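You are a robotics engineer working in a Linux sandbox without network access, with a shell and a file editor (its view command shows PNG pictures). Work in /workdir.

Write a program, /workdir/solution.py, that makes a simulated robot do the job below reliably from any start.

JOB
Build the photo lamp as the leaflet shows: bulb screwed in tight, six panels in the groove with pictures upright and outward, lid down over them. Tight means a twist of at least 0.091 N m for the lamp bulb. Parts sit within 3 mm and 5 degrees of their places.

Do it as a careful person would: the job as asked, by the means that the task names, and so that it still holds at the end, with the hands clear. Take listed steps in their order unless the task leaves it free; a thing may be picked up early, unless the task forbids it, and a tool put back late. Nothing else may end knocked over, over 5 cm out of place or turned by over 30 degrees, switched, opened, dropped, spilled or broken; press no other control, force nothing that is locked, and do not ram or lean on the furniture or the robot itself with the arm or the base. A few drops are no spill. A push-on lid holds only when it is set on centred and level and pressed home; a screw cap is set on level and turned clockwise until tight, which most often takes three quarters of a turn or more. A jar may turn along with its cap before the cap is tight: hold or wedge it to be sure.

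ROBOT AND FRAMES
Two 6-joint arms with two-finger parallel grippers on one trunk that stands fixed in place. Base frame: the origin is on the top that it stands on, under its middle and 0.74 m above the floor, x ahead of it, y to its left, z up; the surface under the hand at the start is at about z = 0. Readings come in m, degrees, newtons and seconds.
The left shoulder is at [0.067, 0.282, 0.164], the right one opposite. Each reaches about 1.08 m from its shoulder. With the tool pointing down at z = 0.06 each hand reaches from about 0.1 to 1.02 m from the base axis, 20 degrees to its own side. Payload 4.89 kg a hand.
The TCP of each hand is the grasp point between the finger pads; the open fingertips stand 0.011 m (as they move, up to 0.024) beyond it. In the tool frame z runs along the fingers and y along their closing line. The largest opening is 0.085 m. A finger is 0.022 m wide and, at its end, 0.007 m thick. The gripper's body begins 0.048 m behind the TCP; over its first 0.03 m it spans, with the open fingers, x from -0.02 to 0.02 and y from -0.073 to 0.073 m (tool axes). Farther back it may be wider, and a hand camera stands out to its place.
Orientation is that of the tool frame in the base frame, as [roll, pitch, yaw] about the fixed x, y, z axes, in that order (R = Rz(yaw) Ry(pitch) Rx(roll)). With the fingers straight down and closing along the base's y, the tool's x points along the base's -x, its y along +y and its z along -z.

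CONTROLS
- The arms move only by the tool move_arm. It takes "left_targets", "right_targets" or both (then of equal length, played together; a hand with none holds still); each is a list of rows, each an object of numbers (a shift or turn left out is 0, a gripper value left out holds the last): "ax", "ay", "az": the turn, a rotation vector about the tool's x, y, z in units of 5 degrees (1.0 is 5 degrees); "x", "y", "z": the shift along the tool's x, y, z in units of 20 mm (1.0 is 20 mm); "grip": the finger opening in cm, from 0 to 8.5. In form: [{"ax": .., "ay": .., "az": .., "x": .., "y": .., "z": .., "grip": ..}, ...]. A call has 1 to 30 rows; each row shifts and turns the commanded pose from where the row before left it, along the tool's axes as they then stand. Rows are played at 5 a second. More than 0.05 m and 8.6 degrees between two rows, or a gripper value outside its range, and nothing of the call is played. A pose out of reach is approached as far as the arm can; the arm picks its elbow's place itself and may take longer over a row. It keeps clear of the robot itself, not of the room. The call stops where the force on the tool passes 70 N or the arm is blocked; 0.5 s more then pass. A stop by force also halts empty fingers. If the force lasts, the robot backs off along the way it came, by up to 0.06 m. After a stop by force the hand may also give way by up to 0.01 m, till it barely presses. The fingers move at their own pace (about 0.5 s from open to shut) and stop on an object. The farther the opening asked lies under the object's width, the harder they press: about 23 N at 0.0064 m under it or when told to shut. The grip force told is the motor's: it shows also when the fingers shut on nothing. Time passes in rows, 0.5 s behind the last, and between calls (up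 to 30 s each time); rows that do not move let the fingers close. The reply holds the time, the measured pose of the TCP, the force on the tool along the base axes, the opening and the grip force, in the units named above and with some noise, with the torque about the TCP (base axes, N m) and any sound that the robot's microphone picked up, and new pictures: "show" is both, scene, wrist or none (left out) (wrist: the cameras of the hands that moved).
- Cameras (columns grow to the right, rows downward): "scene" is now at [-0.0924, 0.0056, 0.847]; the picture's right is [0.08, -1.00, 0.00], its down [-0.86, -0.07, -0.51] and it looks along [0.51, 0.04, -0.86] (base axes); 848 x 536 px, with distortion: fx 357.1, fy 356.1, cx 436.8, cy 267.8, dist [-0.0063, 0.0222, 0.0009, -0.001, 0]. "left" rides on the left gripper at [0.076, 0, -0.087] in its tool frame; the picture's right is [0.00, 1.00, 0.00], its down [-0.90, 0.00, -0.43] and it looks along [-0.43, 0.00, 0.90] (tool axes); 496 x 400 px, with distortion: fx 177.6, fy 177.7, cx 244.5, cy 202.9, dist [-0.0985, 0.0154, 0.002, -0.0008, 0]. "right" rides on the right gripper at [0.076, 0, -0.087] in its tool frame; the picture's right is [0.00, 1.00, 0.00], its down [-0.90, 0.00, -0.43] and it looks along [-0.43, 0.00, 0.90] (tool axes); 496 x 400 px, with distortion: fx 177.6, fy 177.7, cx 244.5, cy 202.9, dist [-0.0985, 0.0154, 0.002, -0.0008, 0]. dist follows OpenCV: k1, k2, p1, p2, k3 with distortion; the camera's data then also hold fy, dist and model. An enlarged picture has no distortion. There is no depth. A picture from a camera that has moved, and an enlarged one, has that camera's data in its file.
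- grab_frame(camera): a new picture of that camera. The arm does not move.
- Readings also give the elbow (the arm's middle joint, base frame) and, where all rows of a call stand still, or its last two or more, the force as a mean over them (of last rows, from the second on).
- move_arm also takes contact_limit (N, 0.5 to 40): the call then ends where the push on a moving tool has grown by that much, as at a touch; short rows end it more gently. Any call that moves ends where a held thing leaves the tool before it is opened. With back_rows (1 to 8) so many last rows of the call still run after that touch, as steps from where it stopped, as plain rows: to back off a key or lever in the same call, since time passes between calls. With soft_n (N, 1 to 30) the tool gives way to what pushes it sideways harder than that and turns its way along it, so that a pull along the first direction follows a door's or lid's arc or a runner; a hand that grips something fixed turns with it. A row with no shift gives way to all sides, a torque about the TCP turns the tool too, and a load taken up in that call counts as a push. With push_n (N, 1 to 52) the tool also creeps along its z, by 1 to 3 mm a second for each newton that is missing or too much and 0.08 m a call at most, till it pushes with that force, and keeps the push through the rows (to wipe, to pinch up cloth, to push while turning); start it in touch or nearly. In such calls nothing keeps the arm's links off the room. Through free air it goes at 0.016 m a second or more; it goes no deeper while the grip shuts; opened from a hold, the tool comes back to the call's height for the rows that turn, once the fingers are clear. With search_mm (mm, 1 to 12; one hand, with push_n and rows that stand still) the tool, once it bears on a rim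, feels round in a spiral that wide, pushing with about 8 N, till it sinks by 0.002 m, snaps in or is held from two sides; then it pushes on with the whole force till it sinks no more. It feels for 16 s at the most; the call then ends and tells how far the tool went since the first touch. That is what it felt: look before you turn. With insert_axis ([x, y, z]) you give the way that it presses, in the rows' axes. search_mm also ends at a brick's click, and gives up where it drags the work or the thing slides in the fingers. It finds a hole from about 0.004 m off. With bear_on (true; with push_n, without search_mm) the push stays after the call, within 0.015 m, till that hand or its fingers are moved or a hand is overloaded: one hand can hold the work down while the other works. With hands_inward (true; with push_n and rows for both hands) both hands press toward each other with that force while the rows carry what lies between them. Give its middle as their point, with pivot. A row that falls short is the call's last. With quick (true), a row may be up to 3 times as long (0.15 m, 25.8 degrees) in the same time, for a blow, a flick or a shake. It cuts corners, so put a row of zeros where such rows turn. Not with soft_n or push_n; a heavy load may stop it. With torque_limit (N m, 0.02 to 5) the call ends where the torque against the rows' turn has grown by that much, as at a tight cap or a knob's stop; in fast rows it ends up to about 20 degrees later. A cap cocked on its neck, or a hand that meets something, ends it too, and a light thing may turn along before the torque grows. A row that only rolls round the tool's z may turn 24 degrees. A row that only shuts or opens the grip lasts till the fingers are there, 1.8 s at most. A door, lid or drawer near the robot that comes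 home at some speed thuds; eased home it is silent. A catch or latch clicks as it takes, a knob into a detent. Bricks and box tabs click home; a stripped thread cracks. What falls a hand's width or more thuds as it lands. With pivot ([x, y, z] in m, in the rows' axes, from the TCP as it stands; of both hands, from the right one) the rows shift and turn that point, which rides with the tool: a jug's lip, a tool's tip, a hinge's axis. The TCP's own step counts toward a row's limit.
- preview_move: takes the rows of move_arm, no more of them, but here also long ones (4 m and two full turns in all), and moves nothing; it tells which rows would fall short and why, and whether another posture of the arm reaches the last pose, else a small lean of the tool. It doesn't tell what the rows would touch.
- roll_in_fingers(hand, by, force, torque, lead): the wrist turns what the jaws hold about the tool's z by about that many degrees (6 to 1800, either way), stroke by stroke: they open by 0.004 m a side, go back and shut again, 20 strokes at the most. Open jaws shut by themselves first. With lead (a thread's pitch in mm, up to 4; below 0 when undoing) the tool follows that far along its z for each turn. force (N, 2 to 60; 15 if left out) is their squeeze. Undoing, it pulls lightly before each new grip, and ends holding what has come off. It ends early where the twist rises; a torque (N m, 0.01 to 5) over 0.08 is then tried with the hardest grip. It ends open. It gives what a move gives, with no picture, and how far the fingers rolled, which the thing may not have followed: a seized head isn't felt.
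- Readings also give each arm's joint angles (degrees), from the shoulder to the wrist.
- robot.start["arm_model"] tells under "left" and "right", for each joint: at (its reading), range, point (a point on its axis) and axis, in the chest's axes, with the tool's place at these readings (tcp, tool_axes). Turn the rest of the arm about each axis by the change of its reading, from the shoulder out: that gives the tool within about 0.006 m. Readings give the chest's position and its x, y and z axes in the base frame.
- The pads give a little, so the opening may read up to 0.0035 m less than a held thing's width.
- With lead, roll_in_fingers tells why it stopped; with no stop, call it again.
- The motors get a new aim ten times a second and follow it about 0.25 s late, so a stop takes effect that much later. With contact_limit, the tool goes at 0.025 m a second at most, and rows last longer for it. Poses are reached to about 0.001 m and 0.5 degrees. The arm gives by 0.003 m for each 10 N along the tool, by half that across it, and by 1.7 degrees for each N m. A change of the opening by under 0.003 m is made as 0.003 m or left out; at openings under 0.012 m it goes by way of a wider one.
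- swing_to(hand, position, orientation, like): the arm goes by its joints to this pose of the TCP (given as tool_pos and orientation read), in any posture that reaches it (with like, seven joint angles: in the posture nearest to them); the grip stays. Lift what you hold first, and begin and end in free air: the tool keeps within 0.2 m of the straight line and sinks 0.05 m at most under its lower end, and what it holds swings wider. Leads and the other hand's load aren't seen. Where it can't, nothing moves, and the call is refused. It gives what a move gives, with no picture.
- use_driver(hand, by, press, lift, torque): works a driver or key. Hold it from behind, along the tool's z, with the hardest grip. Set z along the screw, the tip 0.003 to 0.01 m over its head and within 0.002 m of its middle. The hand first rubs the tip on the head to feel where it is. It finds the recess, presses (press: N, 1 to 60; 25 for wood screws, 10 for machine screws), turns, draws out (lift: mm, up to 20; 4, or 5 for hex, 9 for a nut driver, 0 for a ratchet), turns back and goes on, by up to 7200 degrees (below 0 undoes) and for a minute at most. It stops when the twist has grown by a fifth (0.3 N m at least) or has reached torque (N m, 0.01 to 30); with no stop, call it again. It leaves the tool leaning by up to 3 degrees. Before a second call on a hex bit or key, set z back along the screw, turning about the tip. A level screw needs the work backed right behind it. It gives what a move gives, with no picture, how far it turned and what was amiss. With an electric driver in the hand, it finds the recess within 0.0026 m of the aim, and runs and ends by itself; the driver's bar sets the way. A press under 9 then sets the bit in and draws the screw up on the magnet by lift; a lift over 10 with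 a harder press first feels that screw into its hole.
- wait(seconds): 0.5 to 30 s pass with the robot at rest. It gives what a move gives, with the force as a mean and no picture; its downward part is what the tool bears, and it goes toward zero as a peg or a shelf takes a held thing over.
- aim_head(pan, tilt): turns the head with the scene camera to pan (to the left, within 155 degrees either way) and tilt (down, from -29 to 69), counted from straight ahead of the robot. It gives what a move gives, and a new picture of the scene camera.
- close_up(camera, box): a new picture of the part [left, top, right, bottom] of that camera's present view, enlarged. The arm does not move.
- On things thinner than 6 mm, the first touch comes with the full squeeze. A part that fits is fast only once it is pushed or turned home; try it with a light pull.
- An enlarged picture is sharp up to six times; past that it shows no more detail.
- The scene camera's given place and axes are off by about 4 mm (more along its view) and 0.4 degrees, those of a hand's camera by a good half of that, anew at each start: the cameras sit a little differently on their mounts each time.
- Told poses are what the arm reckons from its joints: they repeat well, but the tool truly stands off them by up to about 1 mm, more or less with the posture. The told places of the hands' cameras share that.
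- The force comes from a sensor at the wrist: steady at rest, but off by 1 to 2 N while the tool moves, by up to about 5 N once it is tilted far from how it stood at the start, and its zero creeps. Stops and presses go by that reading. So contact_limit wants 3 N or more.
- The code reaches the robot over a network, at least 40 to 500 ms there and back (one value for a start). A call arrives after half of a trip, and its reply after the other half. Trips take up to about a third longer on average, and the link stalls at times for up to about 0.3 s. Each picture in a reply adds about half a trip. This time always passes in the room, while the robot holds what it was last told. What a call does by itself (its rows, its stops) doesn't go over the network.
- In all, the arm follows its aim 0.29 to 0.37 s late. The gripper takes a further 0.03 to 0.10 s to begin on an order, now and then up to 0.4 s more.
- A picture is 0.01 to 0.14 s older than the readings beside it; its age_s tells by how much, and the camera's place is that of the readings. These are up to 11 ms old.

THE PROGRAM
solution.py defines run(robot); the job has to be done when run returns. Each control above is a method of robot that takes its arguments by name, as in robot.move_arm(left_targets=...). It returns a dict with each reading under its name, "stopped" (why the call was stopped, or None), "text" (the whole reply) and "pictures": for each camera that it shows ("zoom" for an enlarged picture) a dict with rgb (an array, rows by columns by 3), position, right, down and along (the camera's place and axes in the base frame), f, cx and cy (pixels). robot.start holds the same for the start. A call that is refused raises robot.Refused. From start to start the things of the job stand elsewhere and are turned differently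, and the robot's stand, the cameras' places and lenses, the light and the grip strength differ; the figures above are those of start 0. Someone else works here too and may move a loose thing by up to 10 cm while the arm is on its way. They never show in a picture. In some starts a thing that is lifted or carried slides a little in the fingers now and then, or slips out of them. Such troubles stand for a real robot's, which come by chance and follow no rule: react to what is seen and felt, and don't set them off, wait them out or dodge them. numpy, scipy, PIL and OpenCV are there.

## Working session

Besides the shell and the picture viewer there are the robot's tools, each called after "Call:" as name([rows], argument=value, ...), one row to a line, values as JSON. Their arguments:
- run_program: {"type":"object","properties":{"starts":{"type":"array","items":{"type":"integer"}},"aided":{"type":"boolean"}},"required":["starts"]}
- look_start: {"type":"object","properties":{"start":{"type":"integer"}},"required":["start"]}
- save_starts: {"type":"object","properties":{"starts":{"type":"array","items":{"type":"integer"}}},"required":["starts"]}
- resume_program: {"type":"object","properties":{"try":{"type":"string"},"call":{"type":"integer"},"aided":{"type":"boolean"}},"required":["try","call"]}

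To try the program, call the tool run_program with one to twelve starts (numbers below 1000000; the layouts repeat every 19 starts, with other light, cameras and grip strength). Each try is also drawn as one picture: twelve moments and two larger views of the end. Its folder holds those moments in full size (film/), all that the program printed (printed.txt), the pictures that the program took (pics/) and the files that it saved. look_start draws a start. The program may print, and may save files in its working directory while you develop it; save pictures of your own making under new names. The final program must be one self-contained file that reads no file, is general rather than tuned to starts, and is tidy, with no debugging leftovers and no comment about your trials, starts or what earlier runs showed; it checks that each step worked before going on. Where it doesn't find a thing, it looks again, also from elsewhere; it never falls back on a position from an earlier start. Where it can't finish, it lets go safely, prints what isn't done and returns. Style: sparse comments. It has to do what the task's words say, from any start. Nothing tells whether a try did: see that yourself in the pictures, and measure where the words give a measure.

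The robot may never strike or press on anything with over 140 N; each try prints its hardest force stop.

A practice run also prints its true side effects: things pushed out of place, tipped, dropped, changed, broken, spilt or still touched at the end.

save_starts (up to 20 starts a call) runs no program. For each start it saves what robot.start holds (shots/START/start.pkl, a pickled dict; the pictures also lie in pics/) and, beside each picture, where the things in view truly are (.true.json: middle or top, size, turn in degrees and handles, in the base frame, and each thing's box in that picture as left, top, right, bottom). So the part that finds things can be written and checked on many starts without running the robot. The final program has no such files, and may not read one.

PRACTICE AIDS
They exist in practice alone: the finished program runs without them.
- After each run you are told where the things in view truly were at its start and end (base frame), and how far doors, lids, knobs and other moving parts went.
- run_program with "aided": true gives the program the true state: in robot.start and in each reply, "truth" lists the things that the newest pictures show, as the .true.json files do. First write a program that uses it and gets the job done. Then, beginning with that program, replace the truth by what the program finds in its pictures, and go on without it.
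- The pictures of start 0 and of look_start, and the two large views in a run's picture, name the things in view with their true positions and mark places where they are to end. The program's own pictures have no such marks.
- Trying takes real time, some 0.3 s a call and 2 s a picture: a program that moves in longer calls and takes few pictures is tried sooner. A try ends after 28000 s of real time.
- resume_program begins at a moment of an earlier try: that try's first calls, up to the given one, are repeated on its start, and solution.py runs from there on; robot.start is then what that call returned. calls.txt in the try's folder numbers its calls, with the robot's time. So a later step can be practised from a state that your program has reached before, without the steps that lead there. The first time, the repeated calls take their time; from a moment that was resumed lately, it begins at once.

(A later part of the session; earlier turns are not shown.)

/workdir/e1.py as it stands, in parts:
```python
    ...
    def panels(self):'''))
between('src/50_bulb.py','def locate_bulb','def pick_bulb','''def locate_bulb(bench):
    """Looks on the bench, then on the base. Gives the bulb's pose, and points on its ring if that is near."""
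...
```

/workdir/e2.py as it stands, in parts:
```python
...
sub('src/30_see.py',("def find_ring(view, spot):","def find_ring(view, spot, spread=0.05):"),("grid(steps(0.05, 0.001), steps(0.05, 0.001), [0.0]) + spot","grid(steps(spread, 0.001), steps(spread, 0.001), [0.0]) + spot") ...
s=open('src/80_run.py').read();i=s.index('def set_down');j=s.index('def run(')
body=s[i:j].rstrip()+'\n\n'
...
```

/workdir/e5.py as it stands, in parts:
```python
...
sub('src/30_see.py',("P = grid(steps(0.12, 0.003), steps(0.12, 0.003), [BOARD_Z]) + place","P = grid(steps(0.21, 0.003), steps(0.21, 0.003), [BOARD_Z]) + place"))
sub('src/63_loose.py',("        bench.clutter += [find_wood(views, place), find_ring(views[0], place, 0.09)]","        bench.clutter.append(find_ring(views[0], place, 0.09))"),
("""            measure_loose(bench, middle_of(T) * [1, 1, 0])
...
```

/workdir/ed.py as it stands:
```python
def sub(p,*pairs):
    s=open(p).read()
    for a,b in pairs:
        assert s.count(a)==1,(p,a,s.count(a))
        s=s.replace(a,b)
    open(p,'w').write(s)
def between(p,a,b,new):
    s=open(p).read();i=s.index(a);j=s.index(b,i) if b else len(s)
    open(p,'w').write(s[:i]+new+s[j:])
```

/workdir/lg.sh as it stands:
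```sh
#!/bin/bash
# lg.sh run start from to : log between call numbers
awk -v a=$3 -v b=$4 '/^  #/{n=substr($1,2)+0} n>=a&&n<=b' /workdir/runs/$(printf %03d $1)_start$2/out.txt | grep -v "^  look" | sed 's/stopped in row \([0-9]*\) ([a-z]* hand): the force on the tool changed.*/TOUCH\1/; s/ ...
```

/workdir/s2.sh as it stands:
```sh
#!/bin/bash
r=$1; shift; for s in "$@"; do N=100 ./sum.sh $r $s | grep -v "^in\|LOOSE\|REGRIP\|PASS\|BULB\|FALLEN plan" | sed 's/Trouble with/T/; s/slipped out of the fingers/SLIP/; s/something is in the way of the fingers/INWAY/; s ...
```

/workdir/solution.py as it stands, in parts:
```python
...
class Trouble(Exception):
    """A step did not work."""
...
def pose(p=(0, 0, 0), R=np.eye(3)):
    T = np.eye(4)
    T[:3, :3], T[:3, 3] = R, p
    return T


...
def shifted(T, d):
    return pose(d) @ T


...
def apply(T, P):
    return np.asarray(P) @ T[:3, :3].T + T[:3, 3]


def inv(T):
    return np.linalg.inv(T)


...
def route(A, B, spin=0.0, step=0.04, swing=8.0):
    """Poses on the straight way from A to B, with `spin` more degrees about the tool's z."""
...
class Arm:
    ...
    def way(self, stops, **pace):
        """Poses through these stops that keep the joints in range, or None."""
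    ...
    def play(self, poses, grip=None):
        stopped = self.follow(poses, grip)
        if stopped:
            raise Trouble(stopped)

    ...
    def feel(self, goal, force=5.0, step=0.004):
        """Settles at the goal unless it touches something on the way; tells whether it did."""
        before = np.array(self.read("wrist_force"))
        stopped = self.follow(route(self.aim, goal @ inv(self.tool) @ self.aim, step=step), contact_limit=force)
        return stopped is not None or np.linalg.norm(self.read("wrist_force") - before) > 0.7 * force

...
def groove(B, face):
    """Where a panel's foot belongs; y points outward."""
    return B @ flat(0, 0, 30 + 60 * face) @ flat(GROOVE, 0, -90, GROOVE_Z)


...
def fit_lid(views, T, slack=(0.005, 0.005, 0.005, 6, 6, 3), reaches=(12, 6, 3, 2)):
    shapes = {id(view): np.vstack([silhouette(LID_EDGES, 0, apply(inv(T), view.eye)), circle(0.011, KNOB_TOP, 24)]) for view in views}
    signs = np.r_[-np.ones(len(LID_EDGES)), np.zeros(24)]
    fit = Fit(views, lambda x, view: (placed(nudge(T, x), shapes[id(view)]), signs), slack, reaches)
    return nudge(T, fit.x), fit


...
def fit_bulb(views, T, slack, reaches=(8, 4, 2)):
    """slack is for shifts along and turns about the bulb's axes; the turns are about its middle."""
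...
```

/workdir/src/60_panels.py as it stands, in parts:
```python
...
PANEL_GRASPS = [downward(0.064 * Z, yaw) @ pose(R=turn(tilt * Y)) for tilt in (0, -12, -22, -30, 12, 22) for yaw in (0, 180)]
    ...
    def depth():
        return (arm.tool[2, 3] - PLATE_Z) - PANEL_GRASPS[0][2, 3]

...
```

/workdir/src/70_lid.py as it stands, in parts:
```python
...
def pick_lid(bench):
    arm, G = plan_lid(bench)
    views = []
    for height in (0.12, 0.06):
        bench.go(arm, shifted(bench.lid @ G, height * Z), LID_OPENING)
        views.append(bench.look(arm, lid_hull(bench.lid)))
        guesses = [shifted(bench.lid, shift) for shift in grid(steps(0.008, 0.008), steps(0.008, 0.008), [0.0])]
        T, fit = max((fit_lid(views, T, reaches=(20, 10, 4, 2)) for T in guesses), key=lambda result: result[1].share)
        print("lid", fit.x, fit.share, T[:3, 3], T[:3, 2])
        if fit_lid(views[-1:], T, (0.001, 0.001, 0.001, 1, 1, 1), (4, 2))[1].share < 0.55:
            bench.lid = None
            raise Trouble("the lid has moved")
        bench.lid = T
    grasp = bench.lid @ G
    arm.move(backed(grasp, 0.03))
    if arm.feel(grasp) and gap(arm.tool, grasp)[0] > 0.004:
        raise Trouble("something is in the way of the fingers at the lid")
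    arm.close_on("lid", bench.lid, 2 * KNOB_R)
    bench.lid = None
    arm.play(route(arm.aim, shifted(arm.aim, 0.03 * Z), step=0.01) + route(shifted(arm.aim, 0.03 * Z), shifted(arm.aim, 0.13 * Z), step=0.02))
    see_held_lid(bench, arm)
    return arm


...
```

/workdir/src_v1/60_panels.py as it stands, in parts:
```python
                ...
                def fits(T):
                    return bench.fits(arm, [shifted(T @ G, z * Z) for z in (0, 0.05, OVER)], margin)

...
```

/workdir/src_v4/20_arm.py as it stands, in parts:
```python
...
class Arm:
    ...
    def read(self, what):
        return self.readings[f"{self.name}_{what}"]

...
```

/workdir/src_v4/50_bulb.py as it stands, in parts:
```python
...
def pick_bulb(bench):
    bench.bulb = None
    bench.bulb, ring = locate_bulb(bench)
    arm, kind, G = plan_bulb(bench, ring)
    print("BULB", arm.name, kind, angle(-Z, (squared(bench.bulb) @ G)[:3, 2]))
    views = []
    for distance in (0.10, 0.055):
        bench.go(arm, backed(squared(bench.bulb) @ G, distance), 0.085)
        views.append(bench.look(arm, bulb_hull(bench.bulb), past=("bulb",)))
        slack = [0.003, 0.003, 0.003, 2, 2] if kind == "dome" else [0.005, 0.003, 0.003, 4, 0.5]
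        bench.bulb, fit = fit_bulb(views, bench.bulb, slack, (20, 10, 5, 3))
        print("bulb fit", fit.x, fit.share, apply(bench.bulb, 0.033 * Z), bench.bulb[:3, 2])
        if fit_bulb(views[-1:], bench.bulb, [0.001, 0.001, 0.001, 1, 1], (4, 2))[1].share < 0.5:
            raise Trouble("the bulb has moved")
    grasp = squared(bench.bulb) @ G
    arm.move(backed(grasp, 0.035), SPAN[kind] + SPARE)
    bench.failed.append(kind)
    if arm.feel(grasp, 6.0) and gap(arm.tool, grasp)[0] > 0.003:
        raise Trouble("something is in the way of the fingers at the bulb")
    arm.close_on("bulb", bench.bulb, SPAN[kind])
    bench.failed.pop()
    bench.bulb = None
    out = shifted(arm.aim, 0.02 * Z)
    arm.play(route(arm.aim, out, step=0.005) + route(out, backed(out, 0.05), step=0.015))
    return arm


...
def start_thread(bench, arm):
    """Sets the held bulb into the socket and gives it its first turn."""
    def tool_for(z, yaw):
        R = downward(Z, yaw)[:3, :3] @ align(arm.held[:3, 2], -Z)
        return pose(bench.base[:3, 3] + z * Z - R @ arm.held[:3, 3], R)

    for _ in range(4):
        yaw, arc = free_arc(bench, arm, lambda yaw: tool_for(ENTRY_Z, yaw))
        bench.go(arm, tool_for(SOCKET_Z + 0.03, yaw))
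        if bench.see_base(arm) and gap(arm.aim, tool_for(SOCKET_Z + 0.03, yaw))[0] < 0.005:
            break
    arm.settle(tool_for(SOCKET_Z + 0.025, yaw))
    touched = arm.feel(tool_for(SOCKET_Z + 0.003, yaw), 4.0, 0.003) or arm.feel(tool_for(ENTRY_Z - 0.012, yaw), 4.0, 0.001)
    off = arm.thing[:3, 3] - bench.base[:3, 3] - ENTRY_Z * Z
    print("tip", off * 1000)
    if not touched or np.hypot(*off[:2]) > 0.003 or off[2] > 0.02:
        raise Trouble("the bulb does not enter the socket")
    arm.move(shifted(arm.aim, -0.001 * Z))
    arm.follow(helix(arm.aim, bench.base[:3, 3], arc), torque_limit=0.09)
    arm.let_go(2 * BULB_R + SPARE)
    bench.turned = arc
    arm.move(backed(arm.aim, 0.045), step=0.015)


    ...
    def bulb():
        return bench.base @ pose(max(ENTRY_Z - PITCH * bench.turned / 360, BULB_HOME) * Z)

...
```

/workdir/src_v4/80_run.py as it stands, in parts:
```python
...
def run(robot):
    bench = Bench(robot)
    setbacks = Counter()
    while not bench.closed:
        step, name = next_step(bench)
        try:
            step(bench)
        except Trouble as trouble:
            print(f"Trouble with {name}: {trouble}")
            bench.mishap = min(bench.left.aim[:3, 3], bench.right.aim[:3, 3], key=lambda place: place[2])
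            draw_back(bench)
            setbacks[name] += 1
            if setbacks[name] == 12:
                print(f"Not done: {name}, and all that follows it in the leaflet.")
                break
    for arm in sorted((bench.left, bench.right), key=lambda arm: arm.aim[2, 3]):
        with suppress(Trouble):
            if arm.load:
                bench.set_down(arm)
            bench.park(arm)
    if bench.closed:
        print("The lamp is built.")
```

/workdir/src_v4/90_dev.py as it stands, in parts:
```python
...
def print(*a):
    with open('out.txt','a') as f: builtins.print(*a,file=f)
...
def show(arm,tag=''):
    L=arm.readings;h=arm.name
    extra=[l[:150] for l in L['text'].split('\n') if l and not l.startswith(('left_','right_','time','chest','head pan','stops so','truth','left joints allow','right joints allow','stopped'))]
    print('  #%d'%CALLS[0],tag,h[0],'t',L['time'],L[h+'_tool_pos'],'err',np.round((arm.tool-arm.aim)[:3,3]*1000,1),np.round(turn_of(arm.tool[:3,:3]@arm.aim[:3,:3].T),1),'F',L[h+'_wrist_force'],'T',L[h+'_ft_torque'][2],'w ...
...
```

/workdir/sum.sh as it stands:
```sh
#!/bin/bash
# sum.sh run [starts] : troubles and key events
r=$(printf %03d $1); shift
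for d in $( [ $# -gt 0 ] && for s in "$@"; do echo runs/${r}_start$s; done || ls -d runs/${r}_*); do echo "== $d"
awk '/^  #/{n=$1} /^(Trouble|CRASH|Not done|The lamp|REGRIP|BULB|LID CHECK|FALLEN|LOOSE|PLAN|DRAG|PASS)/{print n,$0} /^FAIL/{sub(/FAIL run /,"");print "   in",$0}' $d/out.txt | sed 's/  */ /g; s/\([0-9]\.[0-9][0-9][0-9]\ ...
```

```bash
cd /workdir && python - <<'P'
from ed import *
sub('src/80_run.py',('''        except Trouble as trouble:''','''        except (Trouble, robot.Refused) as trouble:'''))
P
cat > final.py <<'P'
import glob,re
out=[]
for f in sorted(glob.glob('/workdir/src/[1-8]*.py')):
    for l in open(f):
        s=l.strip()
        debug=('print(' in s or s.startswith('show(arm')) and not f.endswith('80_run.py')
        if not debug: out.append(l)
text=''.join(out).rstrip()+'\n'
open('/workdir/final_solution.py','w').write(text)
compile(text,'f','exec')
P
python final.py && wc final_solution.py && (python -m pyflakes final_solution.py; python -m pycodestyle --max-line-length=140 final_solution.py) 2>&1 | head; awk 'length>130' final_solution.py | wc -l; awk 'length>140' final_solution.py | cut -c1-200
python - <<'P'
import ast,re,collections
src=open('/workdir/final_solution.py').read();t=ast.parse(src)
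# unused locals and globals
for fn in [n for n in ast.walk(t) if isinstance(n,ast.FunctionDef)]:
    st={n.id for n in ast.walk(fn) if isinstance(n,ast.Name) and isinstance(n.ctx,ast.Store)}|{a.arg for a in fn.args.args}
    ld={n.id for n in ast.walk(fn) if isinstance(n,ast.Name) and isinstance(n.ctx,ast.Load)}
    u=st-ld-{'_','self'}
    if u: print('unused local',fn.name,u)
names=[n.name for n in ast.walk(t) if isinstance(n,(ast.FunctionDef,ast.ClassDef))]+[x.id for n in t.body if isinstance(n,ast.Assign) for tg in n.targets for x in ast.walk(tg) if isinstance(x,ast.Name)]
for n in names:
    if len(re.findall(r'\b'+n+r'\b',src))<2: print('unused',n)
for n in ('copy','Counter','suppress','combinations','product','gaussian_filter1d','map_coordinates','least_squares','cdist'):
    print(n,len(re.findall(r'\b'+n+r'\b',src)),end='; ')
P
```

```text
  2256  12842 102308 final_solution.py
python3.13: No module named pyflakes
python3.13: No module named pycodestyle
12
    touched = arm.feel(shifted(rim, 0.006 * Z) @ inv(arm.held), 4.0, 0.003) or arm.feel(shifted(arm.tool, -(depth() + 0.008) * Z), 4.0, 0.002)
        return sum(np.minimum(cdist(skin[::7, :2] + share * way[:2], tops[:, :2]).min(1, initial=1), 0.02).mean() for share in (0.2, 0.6, 1))
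    G = next((G for G in PANEL_GRASPS if bench.fits(arm, [groove(bench.base, face) @ pose(z * Z) @ G for z in (0.041, 0.071)], 0.008)), None)
    arm.play(route(arm.aim, shifted(arm.aim, 0.03 * Z), step=0.01) + route(shifted(arm.aim, 0.03 * Z), shifted(arm.aim, 0.13 * Z), step=0.02))
unused local pick_bulb {'fit'}
unused local pick_lid {'fit'}
copy 6; Counter 2; suppress 8; combinations 2; product 9; gaussian_filter1d 4; map_coordinates 2; least_squares 3; cdist 5; 
```

```bash
cd /workdir && python - <<'P'
import glob,re,numpy as np
sh=[];bd=[]
for f in sorted(glob.glob('runs/0[234]*_*/out.txt')):
    if int(f[5:8])<27 or int(f[5:8])==40: continue
    n=0;bad=[]
    for l in open(f):
        if l.startswith('  #'): n=l.split()[0]
        if l.startswith('base ['):
            t=l.split(']')[1].split();sh.append((float(t[1]),int(t[2])))
            if float(t[1])<=.55 or int(t[2])<=20: bad.append((n,round(float(t[1]),2),t[2]))
        if l.startswith('board ['):
            t=l.split(']')[1].split();bd.append((float(t[1]),int(t[2])))
    if bad: print(f[5:-8],bad[:8],len(bad))
sh=np.array(sh);bd=np.array(bd);print(len(sh),np.percentile(sh,[.5,2,10,50],axis=0).round(2).T);print(len(bd),np.percentile(bd,[.5,2,10,50],axis=0).round(2).T)
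P
```

```text
027_start22 [('#239', 0.34, '35'), ('#239', 0.38, '35')] 2
027_start35 [('#127', 0.21, '39')] 1
027_start37 [('#129', 0.12, '23'), ('#129', 0.16, '30')] 2
029_start38 [('#65', 0.46, '88'), ('#116', 0.43, '83')] 2
029_start40 [('#139', 0.5, '96')] 1
029_start42 [('#179', 0.12, '23'), ('#179', 0.42, '79')] 2
030_start44 [('#88', 0.46, '82'), ('#108', 0.52, '90')] 2
030_start56 [('#89', 0.43, '78')] 1
031_start44 [('#88', 0.43, '76')] 1
031_start55 [('#103', 0.4, '73')] 1
031_start57 [('#322', 0.25, '28'), ('#322', 0.32, '31')] 2
033_start62 [('#419', 0.42, '74')] 1
035_start67 [('#108', 0.46, '84')] 1
035_start69 [('#108', 0.27, '49')] 1
035_start70 [('#109', 0.5, '90')] 1
039_start74 [('#88', 0.35, '66'), ('#101', 0.28, '52')] 2
1014 [[  0.27   0.5    0.79   0.91]
 [ 35.    58.    73.   118.  ]]
383 [[ 0.42  0.57  0.61  0.68]
 [44.73 62.   74.   91.  ]]
```

```bash
cd /workdir && python - <<'P'
from ed import *
sub('src/50_bulb.py',('''        bench.bulb, fit = fit_bulb(views, bench.bulb, slack, (20, 10, 5, 3))
        print("bulb fit", fit.x, fit.share, apply(bench.bulb, 0.033 * Z), bench.bulb[:3, 2])
''','''        bench.bulb = fit_bulb(views, bench.bulb, slack, (20, 10, 5, 3))[0]
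        print("bulb fit", apply(bench.bulb, 0.033 * Z), bench.bulb[:3, 2])
'''),('''SOCKET_Z + 0.03, yaw))[0] < 0.005:
            break
''','''SOCKET_Z + 0.03, yaw))[0] < 0.005:
            break
    else:
        raise Trouble("the base does not stay in place")
'''))
sub('src/70_lid.py',('''        T, fit = max((fit_lid(views, T, reaches=(20, 10, 4, 2)) for T in guesses), key=lambda result: result[1].share)
        print("lid", fit.x, fit.share, T[:3, 3], T[:3, 2])
''','''        T = max((fit_lid(views, T, reaches=(20, 10, 4, 2)) for T in guesses), key=lambda result: result[1].share)[0]
        print("lid", T[:3, 3], T[:3, 2])
'''),('''    arm.play(route(arm.aim, shifted(arm.aim, 0.03 * Z), step=0.01) + route(shifted(arm.aim, 0.03 * Z), shifted(arm.aim, 0.13 * Z), step=0.02))
''','''    out = shifted(arm.aim, 0.03 * Z)
    arm.play(route(arm.aim, out, step=0.01) + route(out, shifted(out, 0.1 * Z), step=0.02))
'''))
sub('src/60_panels.py',('''    touched = arm.feel(shifted(rim, 0.006 * Z) @ inv(arm.held), 4.0, 0.003) or arm.feel(shifted(arm.tool, -(depth() + 0.008) * Z), 4.0, 0.002)
''','''    touched = (arm.feel(shifted(rim, 0.006 * Z) @ inv(arm.held), 4.0, 0.003)
               or arm.feel(shifted(arm.tool, -(depth() + 0.008) * Z), 4.0, 0.002))
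'''))
sub('src/63_loose.py',('''        return sum(np.minimum(cdist(skin[::7, :2] + share * way[:2], tops[:, :2]).min(1, initial=1), 0.02).mean() for share in (0.2, 0.6, 1))
''','''        return sum(cdist(skin[::7, :2] + share * way[:2], tops[:, :2]).min(1, initial=0.02).mean() for share in (0.2, 0.6, 1))
'''))
sub('src/66_leans.py',('''    G = next((G for G in PANEL_GRASPS if bench.fits(arm, [groove(bench.base, face) @ pose(z * Z) @ G for z in (0.041, 0.071)], 0.008)), None)
''','''    heights = [groove(bench.base, face) @ pose(z * Z) for z in (0.041, 0.071)]
    G = next((G for G in PANEL_GRASPS if bench.fits(arm, [T @ G for T in heights], 0.008)), None)
'''))
P
python final.py; awk 'length>128' final_solution.py; ./build.sh full.py
```

```text
        self.send([{}] * 5 + rows_of(self.aim, route(self.aim, shifted(self.aim, way), step=np.linalg.norm(way) / 24)), push_n=6, soft_n=9)
    fit = Fit([view], lambda x, _: (placed(nudge(B, x), PLATE_EDGES), 1), [0.005] * 3 + [3] * 3, (max(3, view.focal[0] / 60), 5, 3, 2))
    return apply(T, np.vstack([rectangle(PANEL[0] / 2, 0.002, low), rectangle(PANEL[0] / 2 + play / 2, 0.002 + play, PANEL[2])]))
    angles = np.c_[rng.normal(rng.choice([0, 0, 90], len(p)), 10), rng.normal(90, 3 + 1200 * p[:, 2]), rng.uniform(0, 360, len(p))]
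    shapes = {id(view): np.vstack([silhouette(LID_EDGES, 0, apply(inv(T), view.eye)), circle(0.011, KNOB_TOP, 24)]) for view in views}
            view.hidden += [panel_hull(T, 0.005, 0.021) for T in self.standing()] + [panel_hull(T, 0.002) for T, _ in self.loose]
    return any(finger_room(holder(bench.board, k) @ PANEL_GRASPS[0], skin_of(T), 0.0, PANEL_OPENING) < 0.002 for T, _ in bench.loose)
    touched = any(arm.feel(tool_for(DEPTH + height), 4.0, step) for height, step in ((0.007, 0.004), (0.004, 0.002), (0.0015, 0.002)))
CORNER_GRASPS = [shifted(G, [x, 0, z]) for x, z in product((0, 0.02, -0.02, 0.029, -0.029), (0.01, 0.024)) for G in PANEL_GRASPS]
    space = np.vstack([apply(T, corners([-0.05, -0.004, -0.01], [0.05, 0.004, 0.1])) for T in arm.slides(0.05 if by_faces else 0.01)])
        if not any(arm.feel(tool_for(height, offset), 5.0, step) for height, step in ((0.008, 0.003), (0.003, 0.002), (-0.013, 0.001))):
```

Call:
run_program(starts=[85,86,87,88,89,90,91,92,93,94,95,96])

```text
start 85: the program ran to its end; ended at 766 s after 405 calls; force stops 0; side effects: none; picture: runs/041_start85/film.png
truly, at the start (base frame, m): photo lamp base middle [0.269, -0.092, 0.02], turned 41.0 degrees; photo panel middle [0.227, 0.183, 0.054], turned -87.0 degrees; photo panel middle [0.28, 0.186, 0.054], turned -87.0 degrees; photo panel middle [0.337, 0.189, 0.054], turned -87.0 degrees; photo panel middle [0.233, 0.083, 0.054], turned -87.0 degrees; photo panel middle [0.286, 0.086, 0.054], turned -87.0 degrees; photo panel middle [0.343, 0.09, 0.054], turned -87.0 degrees; photo lamp lid middle [0.243, -0.397, 0.026], turned 151.0 degrees; lamp bulb middle [0.328, -0.255, 0.022], turned -88.0 degrees; photo lamp leaflet middle [0.56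, -0.178, 0.133], turned -86.0 degrees; folded cleaning cloth middle [0.94, 0.31, 0.13], turned 180.0 degrees; lid board middle [0.286, -0.334, 0.012], turned -89.0 degrees
truly, at the end (base frame, m): photo lamp base middle [0.269, -0.092, 0.02], turned 41.0 degrees; photo panel middle [0.232, -0.049, 0.057], turned -139.0 degrees; photo panel middle [0.213, -0.103, 0.057], turned -79.0 degrees; photo panel middle [0.25, -0.145, 0.057], turned -19.0 degrees; photo panel middle [0.286, -0.038, 0.057], turned 161.0 degrees; photo panel middle [0.324, -0.082, 0.057], turned 101.0 degrees; photo panel middle [0.305, -0.134, 0.057], turned 41.0 degrees; photo lamp lid middle [0.268, -0.092, 0.111], turned 161.0 degrees; photo lamp leaflet middle [0.56, -0.178, 0.133], turned -86.0 degrees

start 86: the program ran to its end; ended at 705 s after 378 calls; force stops 0; side effects: none; picture: runs/041_start86/film.png
truly, at the start (base frame, m): photo lamp base middle [0.253, -0.086, 0.02], turned 94.0 degrees; photo panel middle [0.192, 0.168, 0.054], turned -94.0 degrees; photo panel middle [0.245, 0.165, 0.054], turned -94.0 degrees; photo panel middle [0.302, 0.161, 0.054], turned -94.0 degrees; photo panel middle [0.185, 0.068, 0.054], turned -94.0 degrees; photo panel middle [0.238, 0.065, 0.054], turned -94.0 degrees; photo panel middle [0.295, 0.061, 0.054], turned -94.0 degrees; photo lamp lid middle [0.254, -0.414, 0.026], turned 17.0 degrees; lamp bulb middle [0.26, -0.219, 0.022], turned -38.0 degrees; photo lamp leaflet middle [0.506, 0.011, 0.133], turned -89.0 degrees; lid board middle [0.246, -0.314, 0.012], turned -89.0 degrees; panel board middle [0.241, 0.115, 0.012], turned -94.0 degrees; folded cleaning cloth middle [0.89, 0.31, 0.13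], turned 180.0 degrees
truly, at the end (base frame, m): photo lamp base middle [0.249, -0.082, 0.02], turned 94.0 degrees; photo panel middle [0.193, -0.086, 0.057], turned -86.0 degrees; photo panel middle [0.225, -0.132, 0.057], turned -26.0 degrees; photo panel middle [0.281, -0.128, 0.057], turned 34.0 degrees; photo panel middle [0.217, -0.036, 0.057], turned -146.0 degrees; photo panel middle [0.305, -0.077, 0.057], turned 94.0 degrees; photo lamp lid middle [0.248, -0.082, 0.111], turned 34.0 degrees; lamp bulb middle [0.249, -0.082, 0.06], turned 111.0 degrees

start 87: the program ran to its end; ended at 719 s after 386 calls; force stops 0; side effects: none; picture: runs/041_start87/film.png
truly, at the start (base frame, m): photo lamp base middle [0.325, -0.096, 0.02], turned 172.0 degrees; photo panel middle [0.238, 0.16, 0.054], turned -86.0 degrees; photo panel middle [0.291, 0.164, 0.054], turned -86.0 degrees; photo panel middle [0.348, 0.168, 0.054], turned -86.0 degrees; photo panel middle [0.246, 0.06, 0.054], turned -86.0 degrees; photo panel middle [0.299, 0.064, 0.054], turned -86.0 degrees; photo panel middle [0.356, 0.068, 0.054], turned -86.0 degrees; photo lamp lid middle [0.254, -0.403, 0.026], turned -97.0 degrees; lamp bulb middle [0.332, -0.225, 0.022], turned -108.0 degrees; photo lamp leaflet middle [0.579, -0.135, 0.133], turned -101.0 degrees; lid board middle [0.281, -0.311, 0.012], turned -91.0 degrees; panel board middle [0.295, 0.114, 0.012], turned -86.0 degrees; folded cleaning cloth middle [0.94, 0.31, 0.13], turned 180.0 degrees
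truly, at the end (base frame, m): photo lamp base middle [0.321, -0.094, 0.02], turned 172.0 degrees; photo panel middle [0.314, -0.15, 0.057], turned -8.0 degrees; photo panel middle [0.365, -0.128, 0.057], turned 52.0 degrees; photo panel middle [0.374, -0.074, 0.057], turned 112.0 degrees; photo panel middle [0.269, -0.115, 0.057], turned -68.0 degrees; photo panel middle [0.277, -0.06, 0.057], turned -128.0 degrees; photo panel middle [0.329, -0.038, 0.057], turned 172.0 degrees; photo lamp lid middle [0.321, -0.094, 0.111], turned -129.0 degrees; photo lamp leaflet middle [0.579, -0.135, 0.133], turned -101.0 degrees

start 88: the program ran to its end; ended at 727 s after 337 calls; force stops 0; side effects: none; picture: runs/041_start88/film.png
truly, at the start (base frame, m): photo lamp base middle [0.318, -0.009, 0.02], turned -17.0 degrees; photo panel middle [0.24, 0.277, 0.054], turned -94.0 degrees; photo panel middle [0.293, 0.273, 0.054], turned -94.0 degrees; photo panel middle [0.35, 0.269, 0.054], turned -94.0 degrees; photo panel middle [0.233, 0.177, 0.054], turned -94.0 degrees; photo panel middle [0.286, 0.173, 0.054], turned -94.0 degrees; photo panel middle [0.343, 0.169, 0.054], turned -94.0 degrees; photo lamp lid middle [0.345, -0.327, 0.024], turned 83.0 degrees; lamp bulb middle [0.297, -0.212, 0.022], turned -64.0 degrees; photo lamp leaflet middle [0.551, -0.058, 0.133], turned -91.0 degrees; folded cleaning cloth middle [0.94, 0.41, 0.13], turned 180.0 degrees; lid board middle [0.29, -0.22, 0.012], turned -90.0 degrees
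truly, at the end (base frame, m): photo lamp base middle [0.317, -0.009, 0.02], turned -16.0 degrees; photo panel middle [0.332, 0.045, 0.057], turned 164.0 degrees; photo panel middle [0.278, 0.031, 0.057], turned -136.0 degrees; photo panel middle [0.262, -0.023, 0.057], turned -76.0 degrees; photo panel middle [0.356, -0.048, 0.057], turned 44.0 degrees; photo panel middle [0.302, -0.063, 0.057], turned -16.0 degrees; photo lamp lid middle [0.317, -0.009, 0.111], turned 104.0 degrees; photo lamp leaflet middle [0.551, -0.058, 0.133], turned -91.0 degrees

start 89: the program ran to its end; ended at 1027 s after 485 calls; force stops 0; side effects: none; picture: runs/041_start89/film.png
truly, at the start (base frame, m): photo lamp base middle [0.326, -0.046, 0.02], turned 3.0 degrees; photo panel middle [0.219, 0.213, 0.054], turned -86.0 degrees; photo panel middle [0.272, 0.216, 0.054], turned -86.0 degrees; photo panel middle [0.329, 0.22, 0.054], turned -86.0 degrees; photo panel middle [0.225, 0.113, 0.054], turned -86.0 degrees; photo panel middle [0.278, 0.117, 0.054], turned -86.0 degrees; photo panel middle [0.335, 0.12, 0.054], turned -86.0 degrees; photo lamp lid middle [0.305, -0.343, 0.026], turned -162.0 degrees; lamp bulb middle [0.276, -0.243, 0.022], turned -65.0 degrees; photo lamp leaflet middle [0.583, 0.005, 0.133], turned -88.0 degrees; folded cleaning cloth middle [0.94, 0.36, 0.13], turned 180.0 degrees; lid board middle [0.28, -0.278, 0.012], turned -77.0 degrees; panel board middle [0.275, 0.167, 0.012], turned -86.0 degrees
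truly, at the end (base frame, m): photo lamp base middle [0.325, -0.045, 0.02], turned 3.0 degrees; photo panel middle [0.323, 0.011, 0.057], turned -178.0 degrees; photo panel middle [0.275, -0.019, 0.057], turned -117.0 degrees; photo panel middle [0.277, -0.075, 0.057], turned -57.0 degrees; photo panel middle [0.372, -0.016, 0.057], turned 123.0 degrees; photo panel middle [0.375, -0.07, 0.057], turned 63.0 degrees; photo panel middle [0.329, -0.102, 0.057], turned 3.0 degrees; photo lamp lid middle [0.324, -0.046, 0.111], turned -177.0 degrees

start 90: the program ran to its end; ended at 904 s after 446 calls; force stops 0; side effects: none; picture: runs/041_start90/film.png
truly, at the start (base frame, m): photo lamp base middle [0.254, -0.124, 0.02], turned 167.0 degrees; photo panel middle [0.174, 0.128, 0.054], turned -91.0 degrees; photo panel middle [0.227, 0.127, 0.054], turned -91.0 degrees; photo panel middle [0.284, 0.127, 0.054], turned -91.0 degrees; photo panel middle [0.173, 0.028, 0.054], turned -91.0 degrees; photo panel middle [0.226, 0.027, 0.054], turned -91.0 degrees; photo panel middle [0.283, 0.027, 0.054], turned -91.0 degrees; photo lamp lid middle [0.246, -0.471, 0.026], turned -22.0 degrees; lamp bulb middle [0.271, -0.266, 0.022], turned 129.0 degrees; folded cleaning cloth middle [0.89, 0.26, 0.13], turned 180.0 degrees; photo lamp leaflet middle [0.521, -0.166, 0.133], turned -97.0 degrees
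truly, at the end (base frame, m): photo lamp base middle [0.255, -0.124, 0.02], turned 167.0 degrees; photo panel middle [0.242, -0.179, 0.057], turned -12.0 degrees; photo panel middle [0.296, -0.162, 0.057], turned 47.0 degrees; photo panel middle [0.308, -0.107, 0.057], turned 107.0 degrees; photo panel middle [0.202, -0.142, 0.057], turned -72.0 degrees; photo panel middle [0.213, -0.087, 0.057], turned -133.0 degrees; photo panel middle [0.266, -0.069, 0.057], turned 167.0 degrees; photo lamp lid middle [0.255, -0.125, 0.111], turned -13.0 degrees; lamp bulb middle [0.255, -0.124, 0.06], turned 99.0 degrees; photo lamp leaflet middle [0.521, -0.166, 0.133], turned -97.0 degrees

start 91: the program ran to its end; ended at 751 s after 382 calls; force stops 0; side effects: none; picture: runs/041_start91/film.png
truly, at the start (base frame, m): photo lamp base middle [0.274, -0.098, 0.02], turned -81.0 degrees; photo panel middle [0.233, 0.167, 0.054], turned -81.0 degrees; photo panel middle [0.285, 0.176, 0.054], turned -81.0 degrees; photo panel middle [0.342, 0.185, 0.054], turned -81.0 degrees; photo panel middle [0.249, 0.068, 0.054], turned -81.0 degrees; photo panel middle [0.301, 0.077, 0.054], turned -81.0 degrees; photo panel middle [0.358, 0.086, 0.054], turned -81.0 degrees; photo lamp lid middle [0.308, -0.405, 0.026], turned 175.0 degrees; lamp bulb middle [0.309, -0.262, 0.022], turned -117.0 degrees; photo lamp leaflet middle [0.576, -0.033, 0.133], turned -77.0 degrees; folded cleaning cloth middle [0.94, 0.31, 0.13], turned 180.0 degrees; panel board middle [0.293, 0.126, 0.012], turned -81.0 degrees; lid board middle [0.283, -0.336, 0.012], turned -91.0 degrees
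truly, at the end (base frame, m): photo lamp base middle [0.272, -0.096, 0.02], turned -80.0 degrees; photo panel middle [0.327, -0.087, 0.057], turned 100.0 degrees; photo panel middle [0.292, -0.044, 0.057], turned 160.0 degrees; photo panel middle [0.236, -0.053, 0.057], turned -140.0 degrees; photo panel middle [0.308, -0.139, 0.057], turned 40.0 degrees; photo panel middle [0.252, -0.148, 0.057], turned -20.0 degrees; photo panel middle [0.217, -0.106, 0.057], turned -80.0 degrees; photo lamp lid middle [0.272, -0.096, 0.111], turned 159.0 degrees; photo lamp leaflet middle [0.576, -0.033, 0.133], turned -77.0 degrees

start 92: the program ran to its end; ended at 793 s after 383 calls; force stops 0; side effects: none; picture: runs/041_start92/film.png
truly, at the start (base frame, m): photo lamp base middle [0.258, 0.019, 0.02], turned 165.0 degrees; photo panel middle [0.188, 0.286, 0.054], turned -94.0 degrees; photo panel middle [0.241, 0.282, 0.054], turned -94.0 degrees; photo panel middle [0.298, 0.278, 0.054], turned -94.0 degrees; photo panel middle [0.181, 0.186, 0.054], turned -94.0 degrees; photo panel middle [0.233, 0.182, 0.054], turned -94.0 degrees; photo panel middle [0.29, 0.178, 0.054], turned -94.0 degrees; photo lamp lid middle [0.285, -0.257, 0.026], turned 98.0 degrees; lamp bulb middle [0.262, -0.123, 0.022], turned -91.0 degrees; photo lamp leaflet middle [0.514, 0.02, 0.133], turned -85.0 degrees; panel board middle [0.237, 0.232, 0.012], turned -94.0 degrees; lid board middle [0.24, -0.22, 0.012], turned -90.0 degrees
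truly, at the end (base frame, m): photo lamp base middle [0.257, 0.019, 0.02], turned 166.0 degrees; photo panel middle [0.271, 0.074, 0.057], turned 166.0 degrees; photo panel middle [0.204, 0.003, 0.057], turned -74.0 degrees; photo panel middle [0.217, 0.059, 0.057], turned -134.0 degrees; photo panel middle [0.244, -0.035, 0.057], turned -14.0 degrees; photo panel middle [0.298, -0.02, 0.057], turned 46.0 degrees; photo panel middle [0.311, 0.034, 0.057], turned 105.0 degrees; photo lamp lid middle [0.258, 0.019, 0.111], turned 106.0 degrees; photo lamp leaflet middle [0.514, 0.02, 0.133], turned -85.0 degrees

start 93: the program ran to its end; ended at 830 s after 418 calls; force stops 0; side effects: none; picture: runs/041_start93/film.png
truly, at the start (base frame, m): photo lamp base middle [0.285, -0.041, 0.02], turned 108.0 degrees; photo panel middle [0.188, 0.218, 0.054], turned -88.0 degrees; photo panel middle [0.24, 0.22, 0.054], turned -88.0 degrees; photo panel middle [0.297, 0.222, 0.054], turned -88.0 degrees; photo panel middle [0.191, 0.118, 0.054], turned -88.0 degrees; photo panel middle [0.244, 0.12, 0.054], turned -88.0 degrees; photo panel middle [0.301, 0.122, 0.054], turned -88.0 degrees; photo lamp lid middle [0.22, -0.346, 0.026], turned -23.0 degrees; lamp bulb middle [0.296, -0.221, 0.022], turned -82.0 degrees; photo lamp leaflet middle [0.508, -0.108, 0.133], turned -85.0 degrees; folded cleaning cloth middle [0.89, 0.36, 0.13], turned 180.0 degrees; lid board middle [0.259, -0.267, 0.012], turned -89.0 degrees
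truly, at the end (base frame, m): photo lamp base middle [0.285, -0.041, 0.02], turned 105.0 degrees; photo panel middle [0.231, -0.054, 0.057], turned -75.0 degrees; photo panel middle [0.271, -0.095, 0.057], turned -15.0 degrees; photo panel middle [0.324, -0.081, 0.057], turned 44.0 degrees; photo panel middle [0.246, 0.0, 0.057], turned -136.0 degrees; photo panel middle [0.301, 0.013, 0.057], turned 165.0 degrees; photo panel middle [0.339, -0.026, 0.057], turned 105.0 degrees; photo lamp lid middle [0.285, -0.041, 0.111], turned -16.0 degrees; photo lamp leaflet middle [0.508, -0.108, 0.133], turned -85.0 degrees

start 94: the program ran to its end; ended at 715 s after 350 calls; force stops 0; side effects: none; picture: runs/041_start94/film.png
truly, at the start (base frame, m): photo lamp base middle [0.327, -0.052, 0.02], turned -177.0 degrees; photo panel middle [0.228, 0.22, 0.054], turned -81.0 degrees; photo panel middle [0.28, 0.229, 0.054], turned -81.0 degrees; photo panel middle [0.337, 0.238, 0.054], turned -81.0 degrees; photo panel middle [0.244, 0.122, 0.054], turned -81.0 degrees; photo panel middle [0.296, 0.13, 0.054], turned -81.0 degrees; photo panel middle [0.353, 0.139, 0.054], turned -81.0 degrees; photo lamp lid middle [0.229, -0.353, 0.025], turned -112.0 degrees; lamp bulb middle [0.325, -0.185, 0.022], turned 174.0 degrees; photo lamp leaflet middle [0.545, -0.046, 0.133], turned -87.0 degrees; panel board middle [0.288, 0.18, 0.012], turned -81.0 degrees; lid board middle [0.284, -0.276, 0.012], turned -85.0 degrees; folded cleaning cloth middle [0.94, 0.36, 0.13], turned 180.0 degrees
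truly, at the end (base frame, m): photo lamp base middle [0.319, -0.048, 0.02], turned -178.0 degrees; photo panel middle [0.321, -0.104, 0.057], turned 2.0 degrees; photo panel middle [0.368, -0.074, 0.057], turned 62.0 degrees; photo panel middle [0.366, -0.018, 0.057], turned 122.0 degrees; photo panel middle [0.271, -0.077, 0.057], turned -58.0 degrees; photo panel middle [0.269, -0.022, 0.057], turned -118.0 degrees; photo panel middle [0.317, 0.008, 0.057], turned -178.0 degrees; photo lamp lid middle [0.319, -0.048, 0.111], turned -118.0 degrees; photo lamp leaflet middle [0.545, -0.046, 0.133], turned -87.0 degrees

start 95: the program ran to its end; ended at 678 s after 337 calls; force stops 0; side effects: none; picture: runs/041_start95/film.png
truly, at the start (base frame, m): photo lamp base middle [0.227, 0.008, 0.02], turned -19.0 degrees; photo panel middle [0.142, 0.278, 0.054], turned -92.0 degrees; photo panel middle [0.195, 0.276, 0.054], turned -92.0 degrees; photo panel middle [0.252, 0.274, 0.054], turned -92.0 degrees; photo panel middle [0.138, 0.178, 0.054], turned -92.0 degrees; photo panel middle [0.19, 0.176, 0.054], turned -92.0 degrees; photo panel middle [0.248, 0.174, 0.054], turned -92.0 degrees; photo lamp lid middle [0.153, -0.249, 0.026], turned -4.0 degrees; lamp bulb middle [0.142, -0.13, 0.043], turned -89.0 degrees; photo lamp leaflet middle [0.489, -0.005, 0.133], turned -83.0 degrees; panel board middle [0.193, 0.226, 0.012], turned -92.0 degrees
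truly, at the end (base frame, m): photo lamp base middle [0.221, 0.006, 0.02], turned -25.0 degrees; photo panel middle [0.198, -0.045, 0.057], turned -25.0 degrees; photo panel middle [0.166, 0.001, 0.057], turned -85.0 degrees; photo panel middle [0.189, 0.052, 0.057], turned -145.0 degrees; photo panel middle [0.245, 0.057, 0.057], turned 155.0 degrees; photo panel middle [0.278, 0.011, 0.057], turned 95.0 degrees; photo panel middle [0.254, -0.04, 0.057], turned 36.0 degrees; photo lamp lid middle [0.222, 0.006, 0.111], turned -25.0 degrees; lamp bulb middle [0.221, 0.006, 0.06], turned 126.0 degrees

start 96: the program ran to its end; ended at 783 s after 370 calls; force stops 0; side effects: none; picture: runs/041_start96/film.png
truly, at the start (base frame, m): photo lamp base middle [0.271, -0.186, 0.02], turned 146.0 degrees; photo panel middle [0.189, 0.077, 0.054], turned -92.0 degrees; photo panel middle [0.242, 0.075, 0.054], turned -92.0 degrees; photo panel middle [0.299, 0.073, 0.054], turned -92.0 degrees; photo panel middle [0.186, -0.023, 0.054], turned -92.0 degrees; photo panel middle [0.238, -0.025, 0.054], turned -92.0 degrees; photo panel middle [0.295, -0.027, 0.054], turned -92.0 degrees; photo lamp lid middle [0.229, -0.521, 0.026], turned -73.0 degrees; photo lamp leaflet middle [0.495, -0.088, 0.133], turned -92.0 degrees; panel board middle [0.24, 0.025, 0.012], turned -92.0 degrees; lid board middle [0.222, -0.423, 0.012], turned -92.0 degrees
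truly, at the end (base frame, m): photo lamp base middle [0.267, -0.187, 0.02], turned 146.0 degrees; photo panel middle [0.237, -0.234, 0.057], turned -34.0 degrees; photo panel middle [0.292, -0.238, 0.057], turned 26.0 degrees; photo panel middle [0.323, -0.191, 0.057], turned 86.0 degrees; photo panel middle [0.211, -0.184, 0.057], turned -94.0 degrees; photo panel middle [0.242, -0.137, 0.057], turned -154.0 degrees; photo panel middle [0.299, -0.141, 0.057], turned 146.0 degrees; photo lamp lid middle [0.267, -0.187, 0.111], turned -94.0 degrees; photo lamp leaflet middle [0.495, -0.088, 0.133], turned -92.0 degrees
```

```bash
cd /workdir && ./s2.sh 41 85 86 87 88 89 90 91 92 93 94 95 96 | grep -v "The lamp is built"; grep -c "The lamp is built" runs/041*/out.txt | tr '\n' ' '; grep -h "^turned" runs/041_start9[45]/out.txt; grep "^base" runs/041_start94/out.txt | cut -c1-70
```

```text
== runs/041_start85
#402 LID CHECK [0.169 0.375 0.156] 0.776
== runs/041_start86
#375 LID CHECK [-0.876 -0.041 0.598] 0.502
== runs/041_start87
#383 LID CHECK [-0.380 0.180 0.255] 0.551
== runs/041_start88
#334 LID CHECK [-0.349 -0.358 0.717] 0.769
== runs/041_start89
#133 T panel 1 of 6: the panel SLIP
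#174 PLAN left 0.004 False 0.001
#264 T panel 3 of 6: the panel SLIP
#286 PLAN left 0.004 False 0.001
#466 LID CHECK [1.092 0.527 0.800] 0.730
#482 LID CHECK [-1.222 -0.324 0.807] 0.75
== runs/041_start90
#57 T the bulb: the fingers missed the bulb
#73 T the bulb: the fingers missed the bulb
#89 T the bulb: the fingers missed the bulb
#105 T the bulb: the fingers missed the bulb
#121 T the bulb: the fingers missed the bulb
#137 T the bulb: the fingers missed the bulb
#153 T the bulb: the fingers missed the bulb
#443 LID CHECK [0.477 0.143 0.844] 0.677
== runs/041_start91
#379 LID CHECK [ 0.536 -0.174 1.107] 0.592
== runs/041_start92
#380 LID CHECK [0.591 0.671 0.905] 0.830
== runs/041_start93
#383 LID CHECK [ 0.725 -1.093 0.970] 0.825
#399 LID CHECK [-1.091 -1.226 1.103] 0.819
#415 LID CHECK [-0.436 -0.639 0.996] 0.822
== runs/041_start94
#347 LID CHECK [0.706 0.128 0.731] 0.599
== runs/041_start95
#318 LID CHECK [0.352 1.446 0.761] 0.752
#334 LID CHECK [1.368 0.401 0.711 ] 0.769
== runs/041_start96
#351 LID CHECK [1.123 0.583 0.650] 0.687
#367 LID CHECK [0.409 0.189 0.636] 0.696
runs/041_start85/out.txt:1 runs/041_start86/out.txt:1 runs/041_start87/out.txt:1 runs/041_start88/out.txt:1 runs/041_start89/out.txt:1 runs/041_start90/out.txt:1 runs/041_start91/out.txt:1 runs/041_start92/out.txt:1 runs/041_start93/out.txt:1 runs/041_start94/out.txt:1 runs/041_start95/out.txt:1 runs/041_start96/out.txt:1 turned 480.01293872550747 None
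turned 720.1352413298689 None
turned 960.2910270434073 None
turned 1081.7486709565067 True
turned 479.8567302995546 None
turned 720.0758700976954 None
turned 959.7826481633845 None
turned 1084.6989594195213 True
base [0.0403 0.084 ] 3.2610178145428472 0.9415584415584416 145
base [ 0.1663 -0.5313] 2.8928331184747136 0.9251336898395722 173
base [-1.2469 -1.6242] 3.3402277651110475 0.4095744680851064 77
base [-4.4044  2.8065] 2.882487607226973 0.8956043956043956 163
base [0.0443 0.1457] 2.8804943303936947 0.9210526315789473 175
base [-0.2305 -0.1151] 2.807815031862347 0.9392265193370166 170
base [0.231 0.49 ] 2.7952456970947814 0.9293478260869565 171
base [ 0.1119 -0.474 ] 2.762085027329843 0.9581151832460733 183
base [0.1393 0.3714] 2.77138264611627 0.9297297297297298 172
base [-1.3621  1.1286] 1.1514011251210508 0.45454545454545453 75
base [-3.6668  1.0513] 1.0676594419815557 0.9216867469879518 153
base [0.0699 0.4332] 1.0464200981750498 0.927710843373494 154
base [-0.6439 -0.0962] 1.0698540587762755 0.8613138686131386 118
base [0.5986 0.1875] 1.0492226848842001 0.860655737704918 105
base [-0.6251 -0.0266] 1.1402178722174297 0.9035087719298246 103
base [-0.8134 -0.5924] 2.1645035481258827 0.9278350515463918 90
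base [-0.0565  0.198 ] 2.0286423072504927 1.0 116
base [-0.0063  0.1086] 2.019449163199938 1.0 113
base [-0.0092  0.2681] 1.9893698939951905 1.0 104
```

```bash
cd /workdir && ./lg.sh 41 90 40 75 170 | cut -c1-175; grep "^BULB\|^bulb fit" runs/041_start90/out.txt | cut -c1-100
```

```text
 #41 go r [0.2765,-0.2601,0.0882] err [-0.1 0.1 0.3] [-0.2 -0.1 -0.2] F [-0.3,-0.3,1.0] T 0.02 w 0.0851 0.0 
bulb fit [0.2708 -0.2646 0.0202] [0.7286 0.6845 0.0235]
 #44 go r [0.2723,-0.264,0.0685] err [-0.5 -0.3 0.3] [-0.1 -0. -0.2] F [-0.4,-0.2,1.2] T 0.04 w 0.0395 0.0 
 #45 go r [0.267,-0.2695,0.0341] err [0.3 0.1 0.] [-0.3 -0.1 -0.3] F [0.2,-0.5,1.1] T 0.01 w 0.0395 0.1 
 #46 grip r [0.2673,-0.2694,0.0346] err [0.6 0.2 0.5] [-0.2 -0.1 0.2] F [-0.7,0.0,3.8] T 0.02 w 0.0255 23.0 
 #47 go r [0.2754,-0.2611,0.1024] err [-0.7 -0.2 -0.] [-0.3 -0.1 0.2] F [-0.6,-0.2,0.1] T 0.02 w 0.0255 22.7 
 #48 go r [0.3005,-0.0513,0.18] err [-0.1 -0.7 0.1] [0.1 0.1 0.1] F [1.5,0.2,-0.5] T 0.11 w 0.0255 23.0 
 #49 go l [0.2998,0.0186,0.247] err [-0.3 0.6 0.8] [0.1 0. 0.1] F [-1.3,-0.8,-0.2] T 0.09 w 0.0851 0.1 
held bulb [-2.5796 -0.6741 -1.3406] [-0.1306 0.1797 0.] 0.7333 44
 #54 go l [0.3,-0.0003,0.2267] err [-0.4 0.2 0.9] [0.2 0. -0.1] F [-1.6,-0.9,0.1] T 0.11 w 0.0391 0.1 
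 #55 go l [0.2998,-0.0219,0.1984] err [-1. -0.1 1.5] [0.4 0. -0.2] F [-1.0,-1.2,0.0] T 0.05 w 0.0391 0.4 
 #56 grip l [0.3005,-0.0216,0.1983] err [-0.3 0.2 1.4] [0.1 0. -0.1] F [0.4,-1.2,0.8] T 0.07 w 0.0365 23.1 
 #57 grip l [0.3005,-0.0216,0.1983] err [-0.3 0.2 1.4] [0.1 0. -0.1] F [-0.9,-1.3,0.4] T 0.04 w 0.0399 0.1 
Trouble with the bulb: the fingers missed the bulb
FAIL run fit_the_bulb pass_bulb take_from close_on
 #62 go l [0.3,0.0145,0.2457] err [-0.7 0.1 1.] [0.1 0. -0.1] F [-0.7,-1.1,-0.6] T 0.05 w 0.0399 0.2 
CHECKPOINT 62 the bulb
 #63 go l [0.4997,0.2883,0.4403] err [-0.7 -0.4 0.5] [-0.2 0.2 -0.2] F [-0.2,0.1,-0.3] T 0.0 w 0.0399 0.1 
 #64 go r [0.3007,-0.0515,0.1799] err [0.3 -0.8 -0.1] [-0.1 0. 0.1] F [1.9,0.3,-0.7] T 0.15 w 0.0255 22.9 
 #65 go l [0.2989,0.0148,0.2467] err [-1.1 -0.3 0.9] [0.4 -0. 0.1] F [-1.0,-1.1,0.2] T 0.06 w 0.0851 0.1 
held bulb [-0.3324 -0.6082 -0.1072] [-0.8376 0.2205 0.] 0.6833 41
 #70 go l [0.2984,-0.0003,0.2266] err [-0.9 0. 1.3] [0.1 -0. -0.1] F [-1.4,-1.2,0.6] T 0.11 w 0.0395 0.1 
 #71 go l [0.3,-0.0218,0.1968] err [-0.8 -0.4 0.7] [0.3 -0. -0.1] F [-0.8,-1.0,0.0] T 0.05 w 0.0395 0.0 
 #72 grip l [0.3003,-0.0217,0.1969] err [-0.5 -0.3 0.8] [0.3 -0. -0.1] F [-0.7,-1.0,-0.4] T 0.08 w 0.0376 22.6 
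 #73 grip l [0.3003,-0.0217,0.1969] err [-0.5 -0.3 0.8] [0.3 -0. -0.1] F [-0.9,-0.9,-0.4] T 0.05 w 0.0399 0.1 
Trouble with the bulb: the fingers missed the bulb
FAIL run fit_the_bulb pass_bulb take_from close_on
BULB right neck 14.999999999999996
bulb fit [ 0.2709 -0.2647  0.0205] [0.7289 0.6843 0.0218]
bulb fit [ 0.2708 -0.2646  0.0202] [0.7286 0.6845 0.0235]
```

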